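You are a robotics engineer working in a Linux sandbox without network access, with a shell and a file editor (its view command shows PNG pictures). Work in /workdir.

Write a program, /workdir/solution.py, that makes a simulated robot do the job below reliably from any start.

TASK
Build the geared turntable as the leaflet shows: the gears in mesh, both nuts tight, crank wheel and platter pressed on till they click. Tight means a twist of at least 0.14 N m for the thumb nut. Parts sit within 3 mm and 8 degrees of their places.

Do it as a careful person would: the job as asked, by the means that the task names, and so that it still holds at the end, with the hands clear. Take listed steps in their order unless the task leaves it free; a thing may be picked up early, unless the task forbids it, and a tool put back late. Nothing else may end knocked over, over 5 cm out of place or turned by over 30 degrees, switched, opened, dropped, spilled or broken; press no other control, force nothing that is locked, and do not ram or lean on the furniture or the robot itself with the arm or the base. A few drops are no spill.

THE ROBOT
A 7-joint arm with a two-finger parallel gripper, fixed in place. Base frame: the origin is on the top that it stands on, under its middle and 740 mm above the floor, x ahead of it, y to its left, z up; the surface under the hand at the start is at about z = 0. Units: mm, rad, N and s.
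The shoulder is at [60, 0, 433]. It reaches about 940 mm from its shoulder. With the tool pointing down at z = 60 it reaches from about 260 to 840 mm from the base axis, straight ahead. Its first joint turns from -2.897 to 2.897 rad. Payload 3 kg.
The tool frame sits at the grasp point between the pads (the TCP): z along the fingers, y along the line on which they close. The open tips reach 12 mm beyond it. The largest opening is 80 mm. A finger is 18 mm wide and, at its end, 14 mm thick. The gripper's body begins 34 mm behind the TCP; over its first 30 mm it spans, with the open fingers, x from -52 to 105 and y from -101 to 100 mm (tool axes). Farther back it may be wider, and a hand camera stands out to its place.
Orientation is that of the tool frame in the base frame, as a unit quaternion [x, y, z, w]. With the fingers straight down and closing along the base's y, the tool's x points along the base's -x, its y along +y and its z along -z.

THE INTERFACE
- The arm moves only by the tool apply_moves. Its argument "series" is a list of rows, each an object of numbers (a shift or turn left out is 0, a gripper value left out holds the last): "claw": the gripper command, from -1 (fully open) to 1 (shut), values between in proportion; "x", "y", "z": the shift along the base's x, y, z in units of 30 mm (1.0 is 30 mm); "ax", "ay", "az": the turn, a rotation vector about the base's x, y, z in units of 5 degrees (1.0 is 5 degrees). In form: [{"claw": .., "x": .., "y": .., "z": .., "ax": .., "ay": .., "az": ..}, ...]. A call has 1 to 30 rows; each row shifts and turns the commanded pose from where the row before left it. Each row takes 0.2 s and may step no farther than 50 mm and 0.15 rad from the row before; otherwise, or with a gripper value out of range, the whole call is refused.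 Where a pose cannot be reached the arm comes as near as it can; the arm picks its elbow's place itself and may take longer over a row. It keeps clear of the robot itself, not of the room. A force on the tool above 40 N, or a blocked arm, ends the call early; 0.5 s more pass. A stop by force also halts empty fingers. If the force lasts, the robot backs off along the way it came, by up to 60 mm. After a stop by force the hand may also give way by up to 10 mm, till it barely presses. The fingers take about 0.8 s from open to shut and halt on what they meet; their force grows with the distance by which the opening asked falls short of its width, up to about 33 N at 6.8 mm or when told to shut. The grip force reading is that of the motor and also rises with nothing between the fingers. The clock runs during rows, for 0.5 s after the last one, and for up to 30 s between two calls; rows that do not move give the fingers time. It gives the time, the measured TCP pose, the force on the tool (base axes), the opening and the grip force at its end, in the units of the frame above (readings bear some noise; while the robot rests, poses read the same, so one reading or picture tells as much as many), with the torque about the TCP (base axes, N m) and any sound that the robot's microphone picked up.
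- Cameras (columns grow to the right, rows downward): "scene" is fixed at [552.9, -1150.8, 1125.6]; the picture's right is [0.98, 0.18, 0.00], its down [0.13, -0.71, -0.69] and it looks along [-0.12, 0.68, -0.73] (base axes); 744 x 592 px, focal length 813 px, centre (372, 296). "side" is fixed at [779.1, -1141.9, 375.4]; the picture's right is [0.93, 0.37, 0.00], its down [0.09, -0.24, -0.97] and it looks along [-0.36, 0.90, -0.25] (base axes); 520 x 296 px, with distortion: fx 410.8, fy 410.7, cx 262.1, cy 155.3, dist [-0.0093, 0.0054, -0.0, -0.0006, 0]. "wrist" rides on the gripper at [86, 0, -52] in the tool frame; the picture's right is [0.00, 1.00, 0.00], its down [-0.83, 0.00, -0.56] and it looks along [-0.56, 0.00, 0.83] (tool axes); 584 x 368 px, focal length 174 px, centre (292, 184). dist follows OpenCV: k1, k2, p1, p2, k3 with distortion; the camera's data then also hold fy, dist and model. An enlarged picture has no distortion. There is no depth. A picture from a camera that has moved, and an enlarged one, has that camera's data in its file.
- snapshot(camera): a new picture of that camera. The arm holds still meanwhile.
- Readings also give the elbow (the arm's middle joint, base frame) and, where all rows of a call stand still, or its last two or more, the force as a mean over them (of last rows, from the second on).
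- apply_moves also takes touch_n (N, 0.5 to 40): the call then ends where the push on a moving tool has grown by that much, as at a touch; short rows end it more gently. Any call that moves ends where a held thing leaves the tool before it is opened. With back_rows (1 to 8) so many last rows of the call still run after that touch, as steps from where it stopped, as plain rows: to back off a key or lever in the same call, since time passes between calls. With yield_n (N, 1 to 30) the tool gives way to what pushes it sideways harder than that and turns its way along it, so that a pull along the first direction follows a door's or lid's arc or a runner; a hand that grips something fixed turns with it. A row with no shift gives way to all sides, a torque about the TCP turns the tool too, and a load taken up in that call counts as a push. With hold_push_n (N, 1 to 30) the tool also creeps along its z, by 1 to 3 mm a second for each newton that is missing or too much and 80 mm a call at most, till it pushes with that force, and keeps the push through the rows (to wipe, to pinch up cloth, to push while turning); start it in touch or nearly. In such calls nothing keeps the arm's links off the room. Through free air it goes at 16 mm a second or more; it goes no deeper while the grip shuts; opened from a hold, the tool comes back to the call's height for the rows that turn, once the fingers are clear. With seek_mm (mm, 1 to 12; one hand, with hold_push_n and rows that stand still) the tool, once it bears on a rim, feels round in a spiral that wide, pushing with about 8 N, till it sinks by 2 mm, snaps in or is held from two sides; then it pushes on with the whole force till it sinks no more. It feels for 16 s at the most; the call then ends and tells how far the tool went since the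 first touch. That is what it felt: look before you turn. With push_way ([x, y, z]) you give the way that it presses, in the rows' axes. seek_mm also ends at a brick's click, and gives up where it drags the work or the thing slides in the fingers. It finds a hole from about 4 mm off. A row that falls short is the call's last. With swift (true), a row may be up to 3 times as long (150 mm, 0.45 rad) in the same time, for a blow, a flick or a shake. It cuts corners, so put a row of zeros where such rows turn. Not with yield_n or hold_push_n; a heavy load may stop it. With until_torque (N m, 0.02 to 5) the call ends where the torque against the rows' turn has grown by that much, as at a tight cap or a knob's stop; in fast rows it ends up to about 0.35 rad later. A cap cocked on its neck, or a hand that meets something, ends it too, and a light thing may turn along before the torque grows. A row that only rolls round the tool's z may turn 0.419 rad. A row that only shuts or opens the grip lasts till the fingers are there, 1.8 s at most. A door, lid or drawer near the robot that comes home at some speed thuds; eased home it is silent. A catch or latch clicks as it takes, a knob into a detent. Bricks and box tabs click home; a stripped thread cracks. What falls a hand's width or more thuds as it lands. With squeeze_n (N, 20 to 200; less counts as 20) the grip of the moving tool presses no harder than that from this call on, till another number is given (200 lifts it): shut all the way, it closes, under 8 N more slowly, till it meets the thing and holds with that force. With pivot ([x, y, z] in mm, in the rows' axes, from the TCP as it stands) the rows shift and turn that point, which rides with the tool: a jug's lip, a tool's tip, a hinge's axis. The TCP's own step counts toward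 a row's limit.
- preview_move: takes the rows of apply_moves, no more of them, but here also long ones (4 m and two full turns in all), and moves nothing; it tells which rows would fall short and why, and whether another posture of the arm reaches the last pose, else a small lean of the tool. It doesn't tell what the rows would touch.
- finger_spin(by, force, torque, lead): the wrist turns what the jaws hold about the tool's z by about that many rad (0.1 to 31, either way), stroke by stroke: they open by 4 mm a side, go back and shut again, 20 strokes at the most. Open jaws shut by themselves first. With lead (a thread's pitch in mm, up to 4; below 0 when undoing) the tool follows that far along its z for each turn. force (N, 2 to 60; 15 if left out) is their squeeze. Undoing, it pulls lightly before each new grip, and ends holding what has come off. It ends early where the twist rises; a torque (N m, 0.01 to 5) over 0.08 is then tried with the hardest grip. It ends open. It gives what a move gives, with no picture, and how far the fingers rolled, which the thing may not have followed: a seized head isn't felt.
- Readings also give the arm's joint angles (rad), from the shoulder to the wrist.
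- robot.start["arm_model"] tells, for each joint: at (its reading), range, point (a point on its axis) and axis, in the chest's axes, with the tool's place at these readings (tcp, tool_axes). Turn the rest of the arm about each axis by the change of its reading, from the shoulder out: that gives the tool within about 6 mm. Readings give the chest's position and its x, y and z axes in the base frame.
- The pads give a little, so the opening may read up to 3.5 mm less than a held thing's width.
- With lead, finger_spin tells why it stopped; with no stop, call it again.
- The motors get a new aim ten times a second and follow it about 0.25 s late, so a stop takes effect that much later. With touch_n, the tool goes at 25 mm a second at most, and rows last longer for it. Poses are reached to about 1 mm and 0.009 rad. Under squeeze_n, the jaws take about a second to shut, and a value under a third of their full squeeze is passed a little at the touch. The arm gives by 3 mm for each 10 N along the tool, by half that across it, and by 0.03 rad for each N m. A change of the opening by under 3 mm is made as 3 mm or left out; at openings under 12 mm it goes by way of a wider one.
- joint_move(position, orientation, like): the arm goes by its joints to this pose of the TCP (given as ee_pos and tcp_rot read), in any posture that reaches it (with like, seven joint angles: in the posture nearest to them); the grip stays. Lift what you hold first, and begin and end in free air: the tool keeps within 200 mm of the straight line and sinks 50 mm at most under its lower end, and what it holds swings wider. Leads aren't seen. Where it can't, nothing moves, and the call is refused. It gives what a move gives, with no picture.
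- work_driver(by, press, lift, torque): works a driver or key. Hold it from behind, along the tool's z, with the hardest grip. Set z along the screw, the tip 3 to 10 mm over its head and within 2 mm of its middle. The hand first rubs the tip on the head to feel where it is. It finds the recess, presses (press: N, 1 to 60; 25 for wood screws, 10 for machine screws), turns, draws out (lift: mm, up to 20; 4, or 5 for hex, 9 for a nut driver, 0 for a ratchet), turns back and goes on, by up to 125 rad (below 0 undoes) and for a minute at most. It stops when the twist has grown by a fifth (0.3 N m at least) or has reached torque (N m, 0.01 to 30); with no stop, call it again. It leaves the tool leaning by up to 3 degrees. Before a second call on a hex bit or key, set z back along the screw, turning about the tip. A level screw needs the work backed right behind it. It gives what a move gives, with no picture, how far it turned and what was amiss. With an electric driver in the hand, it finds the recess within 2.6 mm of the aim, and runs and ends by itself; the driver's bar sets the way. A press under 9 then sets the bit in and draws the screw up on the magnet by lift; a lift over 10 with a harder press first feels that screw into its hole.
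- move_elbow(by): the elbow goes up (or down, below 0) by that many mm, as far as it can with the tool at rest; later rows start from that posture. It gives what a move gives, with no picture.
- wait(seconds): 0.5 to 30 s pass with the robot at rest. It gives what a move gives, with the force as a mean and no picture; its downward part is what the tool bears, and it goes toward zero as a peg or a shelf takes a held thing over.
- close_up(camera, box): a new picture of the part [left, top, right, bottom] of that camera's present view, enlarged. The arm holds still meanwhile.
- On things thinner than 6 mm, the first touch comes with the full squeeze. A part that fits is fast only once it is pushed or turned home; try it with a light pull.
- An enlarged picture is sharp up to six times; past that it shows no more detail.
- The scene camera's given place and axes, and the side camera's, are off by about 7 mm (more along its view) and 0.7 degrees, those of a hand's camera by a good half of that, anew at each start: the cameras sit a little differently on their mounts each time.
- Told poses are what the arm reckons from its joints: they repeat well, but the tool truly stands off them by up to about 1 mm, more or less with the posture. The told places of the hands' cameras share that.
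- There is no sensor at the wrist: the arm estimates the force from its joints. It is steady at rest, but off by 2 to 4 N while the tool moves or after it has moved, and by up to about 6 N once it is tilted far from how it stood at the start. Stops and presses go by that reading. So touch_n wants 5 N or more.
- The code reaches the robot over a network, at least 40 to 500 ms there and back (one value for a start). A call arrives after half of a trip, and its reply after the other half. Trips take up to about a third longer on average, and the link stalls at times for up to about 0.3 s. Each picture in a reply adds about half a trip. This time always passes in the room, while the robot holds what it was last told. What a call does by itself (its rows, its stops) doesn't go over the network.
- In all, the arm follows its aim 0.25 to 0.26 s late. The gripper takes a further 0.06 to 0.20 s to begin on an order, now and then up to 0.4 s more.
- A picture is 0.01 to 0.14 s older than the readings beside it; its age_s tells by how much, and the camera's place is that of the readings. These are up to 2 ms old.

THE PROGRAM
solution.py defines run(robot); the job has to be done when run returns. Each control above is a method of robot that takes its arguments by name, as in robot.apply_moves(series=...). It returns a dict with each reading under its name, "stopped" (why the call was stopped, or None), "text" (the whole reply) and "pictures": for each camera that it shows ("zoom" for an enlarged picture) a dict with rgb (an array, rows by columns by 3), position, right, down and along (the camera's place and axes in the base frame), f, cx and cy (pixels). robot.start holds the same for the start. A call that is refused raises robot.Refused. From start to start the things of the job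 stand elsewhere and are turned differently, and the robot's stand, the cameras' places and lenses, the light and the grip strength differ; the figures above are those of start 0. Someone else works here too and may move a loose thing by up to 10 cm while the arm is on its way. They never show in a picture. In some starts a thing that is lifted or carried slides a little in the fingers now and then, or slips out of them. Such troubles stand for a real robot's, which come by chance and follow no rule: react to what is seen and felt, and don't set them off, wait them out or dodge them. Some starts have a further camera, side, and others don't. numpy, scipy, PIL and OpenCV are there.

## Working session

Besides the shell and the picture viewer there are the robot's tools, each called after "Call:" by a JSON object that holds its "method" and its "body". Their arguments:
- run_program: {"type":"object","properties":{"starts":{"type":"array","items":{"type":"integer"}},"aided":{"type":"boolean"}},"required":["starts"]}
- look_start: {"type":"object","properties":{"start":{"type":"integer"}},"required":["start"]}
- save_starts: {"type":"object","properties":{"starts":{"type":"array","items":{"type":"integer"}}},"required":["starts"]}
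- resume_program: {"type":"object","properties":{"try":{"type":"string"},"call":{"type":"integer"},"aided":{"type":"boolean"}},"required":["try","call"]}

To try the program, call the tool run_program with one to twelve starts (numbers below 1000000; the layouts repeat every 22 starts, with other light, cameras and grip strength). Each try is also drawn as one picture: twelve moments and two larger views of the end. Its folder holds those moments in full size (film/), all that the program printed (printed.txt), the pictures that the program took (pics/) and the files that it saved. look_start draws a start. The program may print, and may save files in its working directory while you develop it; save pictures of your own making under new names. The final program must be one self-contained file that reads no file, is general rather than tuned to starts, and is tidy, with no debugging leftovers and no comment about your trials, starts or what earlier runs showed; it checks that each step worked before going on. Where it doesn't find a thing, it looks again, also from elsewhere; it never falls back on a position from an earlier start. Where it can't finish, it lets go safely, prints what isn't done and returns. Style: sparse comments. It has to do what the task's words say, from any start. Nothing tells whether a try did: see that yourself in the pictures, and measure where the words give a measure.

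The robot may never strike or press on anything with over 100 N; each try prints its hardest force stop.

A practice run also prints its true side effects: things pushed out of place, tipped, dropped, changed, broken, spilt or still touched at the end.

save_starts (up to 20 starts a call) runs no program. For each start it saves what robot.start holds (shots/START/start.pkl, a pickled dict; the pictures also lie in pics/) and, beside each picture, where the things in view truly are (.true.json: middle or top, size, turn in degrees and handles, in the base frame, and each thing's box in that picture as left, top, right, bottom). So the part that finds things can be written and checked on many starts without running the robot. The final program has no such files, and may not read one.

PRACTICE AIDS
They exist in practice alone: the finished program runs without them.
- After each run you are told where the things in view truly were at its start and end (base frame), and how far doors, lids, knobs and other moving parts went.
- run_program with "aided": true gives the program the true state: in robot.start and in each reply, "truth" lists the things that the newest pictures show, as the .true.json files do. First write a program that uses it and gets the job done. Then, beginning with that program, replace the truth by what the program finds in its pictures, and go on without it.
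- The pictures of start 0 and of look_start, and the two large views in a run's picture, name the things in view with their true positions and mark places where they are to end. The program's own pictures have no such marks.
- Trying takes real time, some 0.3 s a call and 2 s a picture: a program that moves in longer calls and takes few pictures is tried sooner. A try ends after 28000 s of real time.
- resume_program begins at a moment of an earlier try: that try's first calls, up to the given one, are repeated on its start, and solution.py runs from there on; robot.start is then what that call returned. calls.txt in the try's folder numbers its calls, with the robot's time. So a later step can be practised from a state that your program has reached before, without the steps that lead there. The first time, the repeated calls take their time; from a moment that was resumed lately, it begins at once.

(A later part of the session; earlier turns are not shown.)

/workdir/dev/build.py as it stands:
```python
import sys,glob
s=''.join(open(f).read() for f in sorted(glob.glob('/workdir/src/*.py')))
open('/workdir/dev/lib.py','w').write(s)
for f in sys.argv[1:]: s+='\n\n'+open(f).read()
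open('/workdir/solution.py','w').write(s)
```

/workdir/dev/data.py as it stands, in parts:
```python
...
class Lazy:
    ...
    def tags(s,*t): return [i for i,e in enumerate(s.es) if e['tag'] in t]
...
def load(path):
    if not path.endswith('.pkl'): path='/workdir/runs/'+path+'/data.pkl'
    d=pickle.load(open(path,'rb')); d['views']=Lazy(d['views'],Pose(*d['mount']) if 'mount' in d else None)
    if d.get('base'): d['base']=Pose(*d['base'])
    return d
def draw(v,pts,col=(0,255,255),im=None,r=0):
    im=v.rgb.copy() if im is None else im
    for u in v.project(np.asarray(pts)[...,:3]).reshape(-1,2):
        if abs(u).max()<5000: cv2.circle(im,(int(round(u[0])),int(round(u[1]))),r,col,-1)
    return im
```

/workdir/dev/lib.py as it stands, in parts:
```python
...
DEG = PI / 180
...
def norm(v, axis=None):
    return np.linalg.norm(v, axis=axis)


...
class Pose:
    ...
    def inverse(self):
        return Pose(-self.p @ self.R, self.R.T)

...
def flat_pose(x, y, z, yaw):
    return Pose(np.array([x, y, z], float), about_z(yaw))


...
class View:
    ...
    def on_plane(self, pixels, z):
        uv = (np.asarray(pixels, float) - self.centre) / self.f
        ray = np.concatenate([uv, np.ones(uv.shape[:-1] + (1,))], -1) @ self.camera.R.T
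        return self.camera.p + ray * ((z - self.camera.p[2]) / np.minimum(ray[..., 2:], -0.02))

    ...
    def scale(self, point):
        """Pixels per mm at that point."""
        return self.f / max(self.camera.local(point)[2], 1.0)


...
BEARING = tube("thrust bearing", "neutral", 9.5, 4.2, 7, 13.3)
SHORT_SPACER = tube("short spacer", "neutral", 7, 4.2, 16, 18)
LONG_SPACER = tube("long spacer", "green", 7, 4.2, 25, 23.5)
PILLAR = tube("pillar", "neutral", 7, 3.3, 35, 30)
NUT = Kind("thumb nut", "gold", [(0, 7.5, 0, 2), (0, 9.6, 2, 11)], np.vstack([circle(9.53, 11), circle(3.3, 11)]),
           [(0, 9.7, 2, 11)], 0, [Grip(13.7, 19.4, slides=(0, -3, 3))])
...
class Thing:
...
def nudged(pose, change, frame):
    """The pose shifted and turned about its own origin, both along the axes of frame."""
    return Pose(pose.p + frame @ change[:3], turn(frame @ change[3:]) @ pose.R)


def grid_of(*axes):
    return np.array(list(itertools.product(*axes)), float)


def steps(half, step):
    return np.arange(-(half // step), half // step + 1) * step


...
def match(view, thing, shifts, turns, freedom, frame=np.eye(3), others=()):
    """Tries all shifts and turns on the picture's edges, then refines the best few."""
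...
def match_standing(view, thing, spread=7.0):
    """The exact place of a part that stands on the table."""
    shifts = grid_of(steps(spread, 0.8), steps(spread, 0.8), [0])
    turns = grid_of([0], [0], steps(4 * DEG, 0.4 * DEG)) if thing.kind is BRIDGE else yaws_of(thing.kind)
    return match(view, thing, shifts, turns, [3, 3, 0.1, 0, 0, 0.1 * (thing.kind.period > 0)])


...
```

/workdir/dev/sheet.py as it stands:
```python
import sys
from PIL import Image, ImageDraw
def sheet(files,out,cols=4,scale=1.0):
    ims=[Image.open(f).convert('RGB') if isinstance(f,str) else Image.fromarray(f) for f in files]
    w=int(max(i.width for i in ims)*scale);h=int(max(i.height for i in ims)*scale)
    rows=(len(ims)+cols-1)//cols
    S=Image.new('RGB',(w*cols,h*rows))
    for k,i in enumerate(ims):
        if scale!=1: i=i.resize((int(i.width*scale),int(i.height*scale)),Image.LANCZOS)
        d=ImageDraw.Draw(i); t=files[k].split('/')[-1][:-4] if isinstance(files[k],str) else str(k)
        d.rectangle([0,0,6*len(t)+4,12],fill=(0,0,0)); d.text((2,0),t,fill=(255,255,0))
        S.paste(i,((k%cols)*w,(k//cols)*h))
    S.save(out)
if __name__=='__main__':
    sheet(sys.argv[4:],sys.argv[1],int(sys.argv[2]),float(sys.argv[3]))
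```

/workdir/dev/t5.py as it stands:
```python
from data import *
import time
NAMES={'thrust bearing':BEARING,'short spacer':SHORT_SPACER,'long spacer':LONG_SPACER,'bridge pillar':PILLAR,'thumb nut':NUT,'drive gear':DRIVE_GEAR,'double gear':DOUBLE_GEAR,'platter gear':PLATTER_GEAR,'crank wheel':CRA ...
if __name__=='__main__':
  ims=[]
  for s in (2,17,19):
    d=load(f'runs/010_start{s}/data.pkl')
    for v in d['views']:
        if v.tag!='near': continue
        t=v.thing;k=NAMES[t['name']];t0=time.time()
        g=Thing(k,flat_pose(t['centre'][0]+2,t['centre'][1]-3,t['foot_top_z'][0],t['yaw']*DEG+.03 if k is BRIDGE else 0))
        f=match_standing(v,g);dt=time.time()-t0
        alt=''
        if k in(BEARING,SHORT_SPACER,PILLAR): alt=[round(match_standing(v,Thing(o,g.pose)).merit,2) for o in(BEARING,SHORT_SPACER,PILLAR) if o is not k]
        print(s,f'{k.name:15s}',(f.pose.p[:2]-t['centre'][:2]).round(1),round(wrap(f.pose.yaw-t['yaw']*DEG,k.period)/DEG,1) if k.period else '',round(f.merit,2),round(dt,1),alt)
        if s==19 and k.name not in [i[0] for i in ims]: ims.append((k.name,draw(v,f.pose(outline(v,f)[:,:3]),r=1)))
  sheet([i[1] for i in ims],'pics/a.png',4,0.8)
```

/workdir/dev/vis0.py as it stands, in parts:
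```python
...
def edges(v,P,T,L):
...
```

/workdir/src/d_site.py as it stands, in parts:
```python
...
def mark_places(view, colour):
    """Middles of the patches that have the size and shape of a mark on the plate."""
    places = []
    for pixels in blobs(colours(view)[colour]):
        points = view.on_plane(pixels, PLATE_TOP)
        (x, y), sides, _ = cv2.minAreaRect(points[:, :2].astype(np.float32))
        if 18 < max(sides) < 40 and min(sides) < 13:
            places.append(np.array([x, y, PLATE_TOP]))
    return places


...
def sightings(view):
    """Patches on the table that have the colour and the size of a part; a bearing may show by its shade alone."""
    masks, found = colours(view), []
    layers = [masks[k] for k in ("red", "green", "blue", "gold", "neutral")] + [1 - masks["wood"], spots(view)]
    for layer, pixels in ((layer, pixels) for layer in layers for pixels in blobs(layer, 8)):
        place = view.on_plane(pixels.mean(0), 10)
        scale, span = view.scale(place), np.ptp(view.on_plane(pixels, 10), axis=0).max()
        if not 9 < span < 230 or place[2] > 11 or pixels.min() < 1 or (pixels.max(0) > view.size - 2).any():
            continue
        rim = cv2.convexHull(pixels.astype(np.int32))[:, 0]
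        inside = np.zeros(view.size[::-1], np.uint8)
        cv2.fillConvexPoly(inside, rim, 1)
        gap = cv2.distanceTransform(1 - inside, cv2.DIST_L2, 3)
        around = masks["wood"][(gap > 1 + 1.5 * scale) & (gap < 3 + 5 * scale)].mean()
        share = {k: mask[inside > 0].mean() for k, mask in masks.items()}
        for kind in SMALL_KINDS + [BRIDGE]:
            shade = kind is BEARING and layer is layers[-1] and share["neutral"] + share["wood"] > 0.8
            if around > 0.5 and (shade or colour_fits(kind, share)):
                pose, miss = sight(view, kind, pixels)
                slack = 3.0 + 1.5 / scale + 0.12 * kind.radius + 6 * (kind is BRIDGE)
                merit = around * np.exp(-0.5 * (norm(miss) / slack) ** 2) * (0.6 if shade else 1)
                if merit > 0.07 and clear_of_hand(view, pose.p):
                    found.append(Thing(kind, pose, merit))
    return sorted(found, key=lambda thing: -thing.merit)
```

```bash
cd /workdir; sed -i 's/shade = kind is BEARING and layer is layers\[-1\]/shade = kind in (BEARING, SHORT_SPACER) and layer is layers[-1]/; s/a bearing may show by its shade alone/the small grey ones may show by shade alone/' src/d_site.py; python3 dev/build.py; python3 dev/t18.py; cat > dev/t19.py <<'E'
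from data import *
from t5 import NAMES
import collections
R=collections.defaultdict(list)
for r in('027_start0','027_start1','027_start3','027_start5'):
    d=load(r);V=d['views'];n=0
    for i in V.tags('identify')[:22]:
        v=V[i];c=v.on_plane(v.size/2,5)
        t=min(v.truth,key=lambda t:norm(c-t['centre'])) if v.truth else None
        name=t['name'] if t and norm(c-t['centre'])<40 else 'nothing'
        if name in('thumb nut','thrust bearing','short spacer','bridge pillar','long spacer','nothing'):
            P=flat_pose(*(t['centre'][:2] if name!='nothing' else c[:2]),0,0)
            print(r[-1],i,name,round(v.scale(c),1),{k.name[:7]:round(match_standing(v,Thing(k,P)).merit,2) for k in(BEARING,NUT,SHORT_SPACER,LONG_SPACER,PILLAR)},[(s.kind.name[:7],round(s.merit,2)) for s in sightings(v) if norm(s.middle-P.p)<25][:4])
E
python3 dev/t19.py | sed 's/np.float64//g; s/np.float32//g' | cut -c1-200
```

```text
{'thrust bearing': (0, 62), 'bridge pillar': (1, 54), 'short spacer': (1, 33), 'long spacer': (2, 32), 'gear bridge': (1, 35), 'thumb nut': (0, 55), 'crank wheel': (1, 29), 'drive gear': (1, 24), 'double gear': (2, 45), 'platter': (0, 21), 'platter gear': (3, 22)} [2, 6, 1, 1, 2, 4, 1, 5, 2, 3, 4, 1, 1, 1, 2, 5, 4, 7, 6, 8, 1, 4, 9, 8, 1, 9, 3, 2, 21, 2, 9, 2, 5, 7, 6, 0, 2, 2, 2, 5, 7, 6]
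{'thrust bearing': (0, 17), 'bridge pillar': (0, 17), 'short spacer': (0, 9), 'long spacer': (0, 9), 'double gear': (0, 15), 'platter gear': (0, 7), 'gear bridge': (4, 12), 'thumb nut': (0, 18), 'crank wheel': (0, 8), 'platter': (0, 8), 'drive gear': (0, 6)} [2, 4, 2, 3, 5, 4, 3, 1, 2, 2, 2, 3]
0 23 bridge pillar 2.4 {'thrust ': (0.36), 'thumb n': (0.33), 'short s': (0.35), 'long sp': (0.64), 'pillar': (0.81)} [('pillar', (0.89)), ('pillar', (0.89)), ('thrust ', (0.21)), ('thrust ', (0.21))]
0 24 thumb nut 2.4 {'thrust ': (0.58), 'thumb n': (0.79), 'short s': (0.25), 'long sp': (0.22), 'pillar': (0.13)} [('thumb n', (0.99)), ('thumb n', (0.99)), ('thumb n', (0.2))]
0 26 bridge pillar 2.4 {'thrust ': (0.23), 'thumb n': (0.24), 'short s': (0.35), 'long sp': (0.63), 'pillar': (0.79)} [('pillar', (0.98)), ('pillar', (0.98)), ('short s', (0.12)), ('short s', (0.12))]
0 27 thumb nut 2.4 {'thrust ': (0.65), 'thumb n': (0.86), 'short s': (0.27), 'long sp': (0.21), 'pillar': (0.12)} [('thumb n', (0.99)), ('thumb n', (0.99)), ('thumb n', (0.27))]
0 28 bridge pillar 2.4 {'thrust ': (0.33), 'thumb n': (0.32), 'short s': (0.36), 'long sp': (0.65), 'pillar': (0.83)} [('pillar', (0.85)), ('pillar', (0.85)), ('thrust ', (0.21)), ('thrust ', (0.21))]
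0 29 long spacer 2.3 {'thrust ': (0.3), 'thumb n': (0.31), 'short s': (0.77), 'long sp': (0.81), 'pillar': (0.53)} [('long sp', (0.97)), ('long sp', (0.87))]
0 30 short spacer 3.2 {'thrust ': (0.33), 'thumb n': (0.32), 'short s': (0.9), 'long sp': (0.79), 'pillar': (0.41)} [('short s', (0.68)), ('short s', (0.68)), ('thrust ', (0.46)), ('thrust ', (0.46))]
0 31 thrust bearing 2.6 {'thrust ': (0.69), 'thumb n': (0.64), 'short s': (0.27), 'long sp': (0.2), 'pillar': (0.14)} [('thrust ', (0.99)), ('thrust ', (0.99)), ('short s', (0.57)), ('short s', (0.57)
0 33 bridge pillar 2.3 {'thrust ': (0.26), 'thumb n': (0.27), 'short s': (0.35), 'long sp': (0.46), 'pillar': (0.81)} [('pillar', (0.98)), ('pillar', (0.98)), ('pillar', (0.12)), ('short s', (0.11))]
0 34 short spacer 3.2 {'thrust ': (0.35), 'thumb n': (0.33), 'short s': (0.88), 'long sp': (0.77), 'pillar': (0.42)} [('short s', (0.69)), ('short s', (0.69)), ('thrust ', (0.47)), ('thrust ', (0.38))
0 35 thrust bearing 2.6 {'thrust ': (0.69), 'thumb n': (0.63), 'short s': (0.3), 'long sp': (0.23), 'pillar': (0.12)} [('thrust ', (0.99)), ('thrust ', (0.99)), ('short s', (0.57)), ('short s', (0.57)
0 40 thrust bearing 2.9 {'thrust ': (0.77), 'thumb n': (0.62), 'short s': (0.34), 'long sp': (0.32), 'pillar': (0.23)} [('thrust ', (0.95)), ('thrust ', (0.95)), ('short s', (0.6)), ('short s', (0.6))
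0 41 bridge pillar 2.7 {'thrust ': (0.26), 'thumb n': (0.27), 'short s': (0.37), 'long sp': (0.65), 'pillar': (0.81)} [('pillar', (1.0)), ('pillar', (1.0)), ('short s', (0.49)), ('short s', (0.49))]
0 42 thrust bearing 3.1 {'thrust ': (0.88), 'thumb n': (0.65), 'short s': (0.28), 'long sp': (0.25), 'pillar': (0.17)} [('thrust ', (1.0)), ('thrust ', (1.0)), ('short s', (0.53)), ('short s', (0.53))
1 23 bridge pillar 2.6 {'thrust ': (0.28), 'thumb n': (0.28), 'short s': (0.38), 'long sp': (0.66), 'pillar': (0.79)} [('pillar', (0.97)), ('pillar', (0.97)), ('short s', (0.33)), ('short s', (0.33))]
1 24 short spacer 2.8 {'thrust ': (0.38), 'thumb n': (0.4), 'short s': (0.77), 'long sp': (0.64), 'pillar': (0.46)} [('short s', (0.86)), ('short s', (0.86)), ('pillar', (0.62)), ('thrust ', (0.59))]
1 26 thumb nut 2.4 {'thrust ': (0.62), 'thumb n': (0.82), 'short s': (0.24), 'long sp': (0.23), 'pillar': (0.1)} [('thumb n', (1.0)), ('thumb n', (1.0))]
1 27 long spacer 2.9 {'thrust ': (0.28), 'thumb n': (0.26), 'short s': (0.75), 'long sp': (0.69), 'pillar': (0.42)} [('long sp', (0.97)), ('long sp', (0.97))]
1 28 bridge pillar 2.3 {'thrust ': (0.24), 'thumb n': (0.24), 'short s': (0.25), 'long sp': (0.38), 'pillar': (0.65)} [('pillar', (0.96)), ('pillar', (0.96)), ('pillar', (0.25))]
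1 29 bridge pillar 2.3 {'thrust ': (0.23), 'thumb n': (0.23), 'short s': (0.26), 'long sp': (0.37), 'pillar': (0.64)} [('pillar', (0.95)), ('pillar', (0.95)), ('pillar', (0.22))]
1 31 thumb nut 2.3 {'thrust ': (0.65), 'thumb n': (0.81), 'short s': (0.27), 'long sp': (0.19), 'pillar': (0.12)} [('thumb n', (0.99)), ('thumb n', (0.99)), ('thumb n', (0.25))]
1 35 bridge pillar 2.4 {'thrust ': (0.26), 'thumb n': (0.26), 'short s': (0.29), 'long sp': (0.6), 'pillar': (0.66)} [('pillar', (0.96)), ('pillar', (0.96)), ('short s', (0.2)), ('short s', (0.2))]
1 37 bridge pillar 2.4 {'thrust ': (0.26), 'thumb n': (0.27), 'short s': (0.33), 'long sp': (0.43), 'pillar': (0.68)} [('pillar', (0.96)), ('pillar', (0.96)), ('pillar', (0.34)), ('short s', (0.1))]
1 38 bridge pillar 3.2 {'thrust ': (0.22), 'thumb n': (0.24), 'short s': (0.32), 'long sp': (0.65), 'pillar': (0.79)} [('pillar', (0.99)), ('pillar', (0.99)), ('pillar', (0.38)), ('short s', (0.2))]
1 40 bridge pillar 2.6 {'thrust ': (0.29), 'thumb n': (0.29), 'short s': (0.35), 'long sp': (0.65), 'pillar': (0.76)} [('pillar', (0.98)), ('pillar', (0.98)), ('short s', (0.33)), ('short s', (0.33))]
1 41 bridge pillar 2.3 {'thrust ': (0.26), 'thumb n': (0.26), 'short s': (0.27), 'long sp': (0.39), 'pillar': (0.63)} [('pillar', (0.95)), ('pillar', (0.95)), ('pillar', (0.23))]
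1 45 bridge pillar 2.4 {'thrust ': (0.28), 'thumb n': (0.31), 'short s': (0.33), 'long sp': (0.42), 'pillar': (0.7)} [('pillar', (0.95)), ('pillar', (0.95)), ('pillar', (0.48)), ('short s', (0.09))]
3 24 bridge pillar 2.4 {'thrust ': (0.27), 'thumb n': (0.31), 'short s': (0.28), 'long sp': (0.59), 'pillar': (0.66)} [('pillar', (0.96)), ('pillar', (0.96)), ('pillar', (0.62)), ('short s', (0.21))]
3 25 thrust bearing 2.6 {'thrust ': (0.82), 'thumb n': (0.69), 'short s': (0.28), 'long sp': (0.24), 'pillar': (0.2)} [('thrust ', (0.98)), ('thrust ', (0.98)), ('short s', (0.65)), ('short s', (0.65)
3 26 thumb nut 2.9 {'thrust ': (0.62), 'thumb n': (0.8), 'short s': (0.24), 'long sp': (0.24), 'pillar': (0.23)} [('thumb n', (0.99)), ('thumb n', (0.98)), ('thumb n', (0.39))]
3 27 bridge pillar 2.9 {'thrust ': (0.29), 'thumb n': (0.28), 'short s': (0.53), 'long sp': (0.64), 'pillar': (0.84)} [('short s', (0.94)), ('short s', (0.94)), ('pillar', (0.79)), ('pillar', (0.79))]
3 28 thrust bearing 2.6 {'thrust ': (0.69), 'thumb n': (0.68), 'short s': (0.3), 'long sp': (0.24), 'pillar': (0.13)} [('thrust ', (0.98)), ('thrust ', (0.98)), ('short s', (0.63)), ('short s', (0.63)
3 29 thumb nut 2.6 {'thrust ': (0.61), 'thumb n': (0.84), 'short s': (0.25), 'long sp': (0.19), 'pillar': (0.13)} [('thumb n', (0.99)), ('thumb n', (0.96)), ('thumb n', (0.11))]
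3 30 long spacer 2.3 {'thrust ': (0.28), 'thumb n': (0.22), 'short s': (0.73), 'long sp': (0.69), 'pillar': (0.31)} [('long sp', (0.96)), ('long sp', (0.95)), ('long sp', (0.15))]
3 31 short spacer 2.3 {'thrust ': (0.26), 'thumb n': (0.27), 'short s': (0.8), 'long sp': (0.33), 'pillar': (0.27)} [('short s', (0.99)), ('short s', (0.99)), ('thrust ', (0.56)), ('thrust ', (0.56))]
3 32 thrust bearing 2.6 {'thrust ': (0.85), 'thumb n': (0.69), 'short s': (0.33), 'long sp': (0.24), 'pillar': (0.18)} [('thrust ', (0.98)), ('thrust ', (0.98)), ('short s', (0.64)), ('short s', (0.64
3 33 thrust bearing 2.6 {'thrust ': (0.7), 'thumb n': (0.69), 'short s': (0.3), 'long sp': (0.25), 'pillar': (0.15)} [('thrust ', (0.98)), ('thrust ', (0.98)), ('short s', (0.6)), ('short s', (0.6))]
3 37 bridge pillar 2.7 {'thrust ': (0.26), 'thumb n': (0.3), 'short s': (0.38), 'long sp': (0.61), 'pillar': (0.76)} [('pillar', (0.99)), ('pillar', (0.99)), ('short s', (0.41)), ('short s', (0.41))]
3 40 thrust bearing 3.2 {'thrust ': (0.82), 'thumb n': (0.69), 'short s': (0.34), 'long sp': (0.29), 'pillar': (0.31)} [('thrust ', (0.98)), ('thrust ', (0.98)), ('pillar', (0.54)), ('pillar', (0.54))
3 41 thrust bearing 3.3 {'thrust ': (0.83), 'thumb n': (0.63), 'short s': (0.26), 'long sp': (0.22), 'pillar': (0.16)} [('thrust ', (0.99)), ('thrust ', (0.99)), ('short s', (0.49)), ('short s', (0.49
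3 42 bridge pillar 2.7 {'thrust ': (0.26), 'thumb n': (0.28), 'short s': (0.34), 'long sp': (0.63), 'pillar': (0.73)} [('pillar', (0.97)), ('pillar', (0.97)), ('pillar', (0.74)), ('short s', (0.22))]
5 21 thrust bearing 2.8 {'thrust ': (0.84), 'thumb n': (0.75), 'short s': (0.35), 'long sp': (0.34), 'pillar': (0.33)} [('thrust ', (0.99)), ('thrust ', (0.99)), ('pillar', (0.59)), ('pillar', (0.59))
5 23 thrust bearing 2.7 {'thrust ': (0.86), 'thumb n': (0.66), 'short s': (0.31), 'long sp': (0.23), 'pillar': (0.19)} [('thrust ', (1.0)), ('thrust ', (1.0)), ('short s', (0.58)), ('short s', (0.58))
5 24 short spacer 3.0 {'thrust ': (0.4), 'thumb n': (0.35), 'short s': (0.76), 'long sp': (0.64), 'pillar': (0.46)} [('short s', (0.86)), ('short s', (0.86)), ('pillar', (0.65)), ('thrust ', (0.41))]
5 26 bridge pillar 2.4 {'thrust ': (0.3), 'thumb n': (0.31), 'short s': (0.31), 'long sp': (0.65), 'pillar': (0.8)} [('pillar', (0.79)), ('pillar', (0.79)), ('thrust ', (0.21)), ('thrust ', (0.21))]
5 28 thumb nut 2.1 {'thrust ': (0.55), 'thumb n': (0.76), 'short s': (0.23), 'long sp': (0.13), 'pillar': (0.08)} [('thumb n', (1.0)), ('thumb n', (1.0))]
5 29 thrust bearing 2.8 {'thrust ': (0.85), 'thumb n': (0.76), 'short s': (0.36), 'long sp': (0.36), 'pillar': (0.31)} [('thrust ', (0.97)), ('thrust ', (0.97)), ('pillar', (0.54)), ('pillar', (0.54))
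5 31 bridge pillar 2.8 {'thrust ': (0.31), 'thumb n': (0.32), 'short s': (0.5), 'long sp': (0.61), 'pillar': (0.8)} [('pillar', (0.99)), ('pillar', (0.99)), ('short s', (0.74)), ('short s', (0.74))]
5 32 thumb nut 2.4 {'thrust ': (0.66), 'thumb n': (0.85), 'short s': (0.24), 'long sp': (0.24), 'pillar': (0.11)} [('thumb n', (0.99)), ('thumb n', (0.99))]
5 33 long spacer 2.7 {'thrust ': (0.35), 'thumb n': (0.37), 'short s': (0.78), 'long sp': (0.78), 'pillar': (0.51)} [('long sp', (0.96)), ('long sp', (0.48)), ('short s', (0.16))]
5 34 thrust bearing 2.7 {'thrust ': (0.87), 'thumb n': (0.66), 'short s': (0.3), 'long sp': (0.24), 'pillar': (0.19)} [('thrust ', (1.0)), ('thrust ', (1.0)), ('short s', (0.57)), ('short s', (0.57))]
5 38 bridge pillar 2.6 {'thrust ': (0.29), 'thumb n': (0.33), 'short s': (0.39), 'long sp': (0.62), 'pillar': (0.8)} [('pillar', (1.0)), ('pillar', (1.0)), ('short s', (0.25)), ('short s', (0.25))]
5 39 thrust bearing 2.6 {'thrust ': (0.84), 'thumb n': (0.66), 'short s': (0.29), 'long sp': (0.23), 'pillar': (0.14)} [('thrust ', (0.99)), ('thrust ', (0.99)), ('short s', (0.56)), ('short s', (0.56
5 40 short spacer 2.8 {'thrust ': (0.35), 'thumb n': (0.33), 'short s': (0.74), 'long sp': (0.61), 'pillar': (0.28)} [('short s', (0.59)), ('short s', (0.59)), ('pillar', (0.58)), ('thrust ', (0.36))]
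5 42 bridge pillar 2.8 {'thrust ': (0.31), 'thumb n': (0.3), 'short s': (0.53), 'long sp': (0.61), 'pillar': (0.8)} [('pillar', (0.99)), ('pillar', (0.99)), ('short s', (0.58)), ('short s', (0.58))]
```

```bash
cd /workdir; for r in 027_start0 027_start1 027_start3 027_start5; do grep -A22 -m1 "LINEUP thrust" runs/$r/log.txt | grep "lower\|press\|INSP" | cut -c1-60,150-240 | head -12; done; sed -n 60,68p runs/027_start0/log.txt | cut -c1-200
```

```text
[106 c99 v52]   lower 40: 0.0 F2
[107 c100 v52]    line/lower apply_moves stopped in row 4: t    50.8] F[ 0.1 -1.2  1.6] w18.1
[107 c100 v52]   lower 10: 27.8 F3
[129 c114 v52]   press 10.0: 0.2 F19/32
[139 c122 v54] INSPECT thrust bearing [-0.07  0.3   5.89] ya
[150 c128 v54]    line/lower apply_moves stopped in row 3: t5   29.2] F[-0.7 -1.5  2.8] w16.7
[150 c128 v54]   lower 10: 5.9 F0
[157 c133 v54]   press 10.0: -0.1 F18/32
[166 c141 v56] INSPECT thrust bearing [ 0.19  0.32 -0.  ] ya
[202 c169 v64]   lower 52: 0.4 F1
[204 c170 v64]    line/lower apply_moves stopped in row 4: t3   63.3] F[-0.5  0.4 -0.8] w17.7
[138 c154 v69]   lower 40: 0.5 F1
[140 c155 v69]    line/lower apply_moves stopped in row 4: t    50.8] F[ 0.2 -1.4  2.2] w16.6
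[140 c155 v69]   lower 10: 27.5 F2
[159 c169 v69]   press 10.0: 0.2 F14/32
[167 c177 v71] INSPECT thrust bearing [0.   0.24 0.29] yaw-4
[218 c245 v110] INSPECT thrust bearing None
[88 c97 v51]   lower 40: -0.2 F1
[90 c98 v51]    line/lower apply_moves stopped in row 4: the  50.9] F[-0.1 -1.8 -1. ] w17.8
[90 c98 v51]   lower 10: 27.5 F-1
[110 c112 v51]   press 10.0: -0.2 F18/32
[118 c120 v53] INSPECT thrust bearing [0.19 0.31 0.21] yaw-4
[149 c151 v65] INSPECT thrust bearing None
[183 c181 v73]   lower 52: -0.3 F0
[184 c182 v73]    line/lower apply_moves stopped in row 4: t    62.8] F[-0.8 -1.9  1.4] w17.6
[82 c98 v53]   lower 40: 0.1 F1
[84 c99 v53]    line/lower apply_moves stopped in row 4: the1. ] F[ 0.8 -1.   0.6] w17.6
[84 c99 v53]   lower 10: 27.6 F0
[103 c113 v53]   press 10.0: -0.1 F15/32
[111 c121 v55] INSPECT thrust bearing [ 0.15 -0.04  0.13] ya
[141 c150 v64]   lower 52: 0.6 F1
[143 c151 v64]    line/lower apply_moves stopped in row 4: t 63.3] F[1.5 0.5 1.1] w16.7
[143 c151 v64]   lower 10: 39.7 F2
[169 c170 v64]   press 10.0: -0.8 F19/32
[177 c178 v66] INSPECT thrust bearing [0.15 0.15 0.02] yaw-0
[387 c305 v97] INSPECT drive gear [ 0.06 -0.   -0.33] yaw5.9 m0.81 Terr[ 1.3 -0.1  0.5] yaw-54 tilt0
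[392 c312 v99] LINEUP double gear [ 311.53 -362.29   -0.13] ax[   0.    0. 1000.] yaw13.0 m0.85 lean0 plainTrue Terr[ 0.5 -0.3 -0.6] yaw-77 tilt0
[412 c325 v101]   hand [-0.43 -0.17 20.58] ax[    4.     6. -1000.] yaw97.2 m0.83 was [-0.3   0.   20.56] w26.4 Terr[ 0.7 -0.5 -0.2] yaw-77 tilt0
[415 c327 v102]   hand [-0.57 -0.13 20.65] ax[    6.     4. -1000.] yaw97.2 m0.79 was [-0.43 -0.17 20.58] w26.4 Terr[ 1.1 -0.4  0.2] yaw-77 tilt0
[420 c331 v103]   hand [-2.08 -0.6  20.75] ax[  38.   -8. -999.] yaw97.7 m0.03 was [-0.43 -0.17 20.58] w26.2 Terr[ 1.1 -1.8  4.3] yaw-49 tilt1
[420 c331 v103] TROUBLE the part has moved in the fingers @check_hold<thread_on<build<run<<module><_run_code<_run_module_as_main
[429 c338 v103]    line/set_aside apply_moves stopped in row 3: the force on the tool changed by as much as was asked; the commanded pos {} p[ 367.5 -310.5   24.5] F[-1.4  0.8  2.1] w26.2
[432 c340 v103] ASIDE
[438 c348 v108] RECOVERED
```

```bash
cd /workdir; cat > dev/t20.py <<'E'
from data import *
import time
def wide(v,held):
    g=Thing(held.kind,v.tool@held.pose)
    f=match(v,g,grid_of(steps(6,0.6),[0],np.arange(-6,12,0.6)),grid_of([0],steps(12*DEG,3*DEG),[0]),np.multiply([1.5, 0.7, 1.5, 0.02, 0.05, 0.05],[1,1,1,1,1,held.kind.period>0]),v.tool.R)
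    return Thing(held.kind,v.tool.inverse()@f.pose,f.merit)
V=load('027_start0')['views']
v=V[102];t=time.time();f=wide(v,v.held);print(v.held.pose.p,f.pose.p,f.pose.R[:,2],f.merit,time.time()-t)
cv2.imwrite('pics/a.png',np.hstack([draw(V[101],V[101].tool@V[101].held.pose and (V[101].tool@V[101].held.pose)(v.held.kind.edges[:,:3])),draw(v,(v.tool@f.pose)(v.held.kind.edges[:,:3]))])[...,::-1]) if V[101].size[1]==v.size[1] else print(V[101].size,v.size)
rng=np.random.default_rng(0)
for r in ('027_start0','027_start5'):
  V=load(r)['views']
  for i in V.tags('seen_in_hand')[2::3][:14]:
    v=V[i];h=v.held;d=np.array([rng.uniform(-3,3),0,rng.uniform(-8,2)])
    f=wide(v,Thing(h.kind,nudged(h.pose,np.r_[d,0,rng.uniform(-.1,.1),0],np.eye(3))))
    print(i,h.kind.name,(f.middle-h.middle).round(1),((f.pose.R[:,2]-h.pose.R[:,2])*1e3).round(),round(f.merit,2))
E
python3 dev/t20.py
```

```text
[-0.43 -0.17 20.58] [-1.18 -0.04 24.53] [ 0.01 -0.   -1.  ] 0.7782790685165616 0.1562192440032959
50 thrust bearing [ 0.8  0.1 -0.6] [-6. -1.  0.] 0.87
62 thrust bearing [ 0.9  0.  -0.6] [-7. -1.  0.] 0.88
73 short spacer [ 0.6  0.1 -0.4] [ 0. -2. -0.] 0.82
83 long spacer [ 0.1 -0.  -0. ] [ 0.  1. -0.] 0.88
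93 drive gear [-0.2  0.1  0.1] [-7. -3.  0.] 0.73
102 double gear [-0.8  0.1  4. ] [ 9. -4.  0.] 0.78
116 double gear [-0.3  0.   0.2] [ 3.  1. -0.] 0.79
125 double gear [-0.1  0.   0. ] [-0.  2. -0.] 0.78
134 platter gear [ 0.5 -0.1 -0.4] [-6.  4.  0.] 0.66
144 pillar [ 0.6 -0.  -0.3] [ 2. -2.  0.] 0.84
154 pillar [-0.1 -0.   0. ] [ 3. -3.  0.] 0.86
163 bridge [ 0. -0. -0.] [-0. -5.  0.] 0.75
178 bridge [-0.  -0.   0.1] [ 1. -2.  0.] 0.79
51 thrust bearing [ 0.4  0.  -0.3] [-5. -0.  0.] 0.9
62 thrust bearing [ 0.5 -0.  -0.4] [-5. -1.  0.] 0.91
72 short spacer [ 0.6 -0.  -0.4] [-3.  1. -0.] 0.87
101 long spacer [ 0.2 -0.  -0.1] [-3.  0. -0.] 0.89
110 drive gear [-0.8  0.   0.5] [-13.  -2.   0.] 0.74
119 double gear [-0.2  0.   0.1] [ 0.  1. -0.] 0.79
128 double gear [-0.6 -0.   0.4] [ 5.  1. -0.] 0.79
137 platter gear [ 0.2 -0.1 -0.1] [-6.  7.  0.] 0.73
147 pillar [ 0.2  0.  -0.1] [-1. -3.  0.] 0.85
157 pillar [-0.4  0.   0.3] [-2.  0. -0.] 0.93
166 bridge [ 0. -0. -0.] [-1. -3.  0.] 0.73
176 thumb nut [-0.5 -0.   0.3] [ 6.  2. -0.] 0.9
```

```bash
cd /workdir; sed -n 118,152p runs/027_start0/log.txt | cut -c1-75,150-260
```

```text
[678 c524 v156]   press 10.0: 0.3 F-2/12
[687 c531 v157]   base [0.21 0.15] 0.06 m0.76
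[687 c532 v158] INSPECT pillar [ 0.17 -0.43 -0.11] yaw-45.1 m0.69 Terr[0.4 
[692 c539 v160] LINEUP bridge [ 597.22 -165.59   12.22] ax[   0.    0. 1000
[705 c547 v162]   hand [ 0.63  0.01 10.1 ] ax[    5.     0. -1000.] yaw-179
[708 c549 v163]   hand [ 0.65 -0.03 10.05] ax[    5.     0. -1000.] yaw-179
[711 c552 v164]   hand [ 0.64  0.02 10.08] ax[    5.    -5. -1000.] yaw-179
[711 c553 v165]   base [-0.04 -2.77] 0.17 m0.75
[716 c555 v165]    line/lower apply_moves stopped in row 5: the force on th.9   74.3] F[-1.1 -1.2  0.3] w25.4
[716 c555 v165]   lower 61: 3.2 F1
[718 c557 v166]   hand [0.66 0.04 9.99] ax[    7.    -7. -1000.] yaw-179.9 
[718 c558 v167]   base [-2.45  0.24] -0.09 m0.67
[723 c560 v167]   lower 61: 3.2 F6
[725 c562 v168]   hand [0.63 0.04 9.98] ax[    8.    -9. -1000.] yaw-179.9 
[725 c563 v169]   base [-3.39 -0.13] 0.00 m0.61
[730 c565 v169]    line/lower apply_moves stopped in row 7: the force on th.9   74.2] F[0.04 0.58 7.63] w25.4
[730 c565 v169]   lower 61: 3.1 F8
[732 c566 v169] TROUBLE the bridge does not find its post @thread_on<build<
[741 c572 v169]    line/set_aside apply_moves stopped in row 4: the force o-478.8   12.9] F[-0.8 -0.7  0.3] w25.4
[744 c574 v169] ASIDE
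[750 c580 v172] RECOVERED
[755 c583 v173]   base [-0.25  0.43] -0.07 m0.55
[755 c584 v174] INSPECT bridge None
[761 c592 v177] LINEUP bridge [ 475.56 -478.58    0.18] ax[   0.    0. 1000
[773 c599 v179]   hand [ 0.21 -0.02 12.56] ax[    1.    -0. -1000.] yaw-179
[776 c601 v180]   hand [-0.01  0.01 12.69] ax[    1.    -0. -1000.] yaw-179
[780 c604 v181]   hand [ 0.21 -0.01 12.53] ax[    0.    -2. -1000.] yaw-179
[780 c605 v182]   base [ 0.33 -1.62] -0.33 m0.69
[791 c611 v182]   lower 61: 1.3 F4
[793 c612 v182]    line/lower apply_moves stopped in row 6: the force on th.2   68.6] F[-0.3  0.2  1.1] w25.1
[793 c612 v182]   lower 45: 11.0 F2
[801 c617 v182]   press 45.0: 10.1 F23/22
[810 c624 v183]   base [-0.82  1.42] 0.32 m0.51
[810 c625 v184] INSPECT bridge None
[850 c656 v197] TROUBLE no bridge is to be seen @find<line_up<pick<fetch<bu
```

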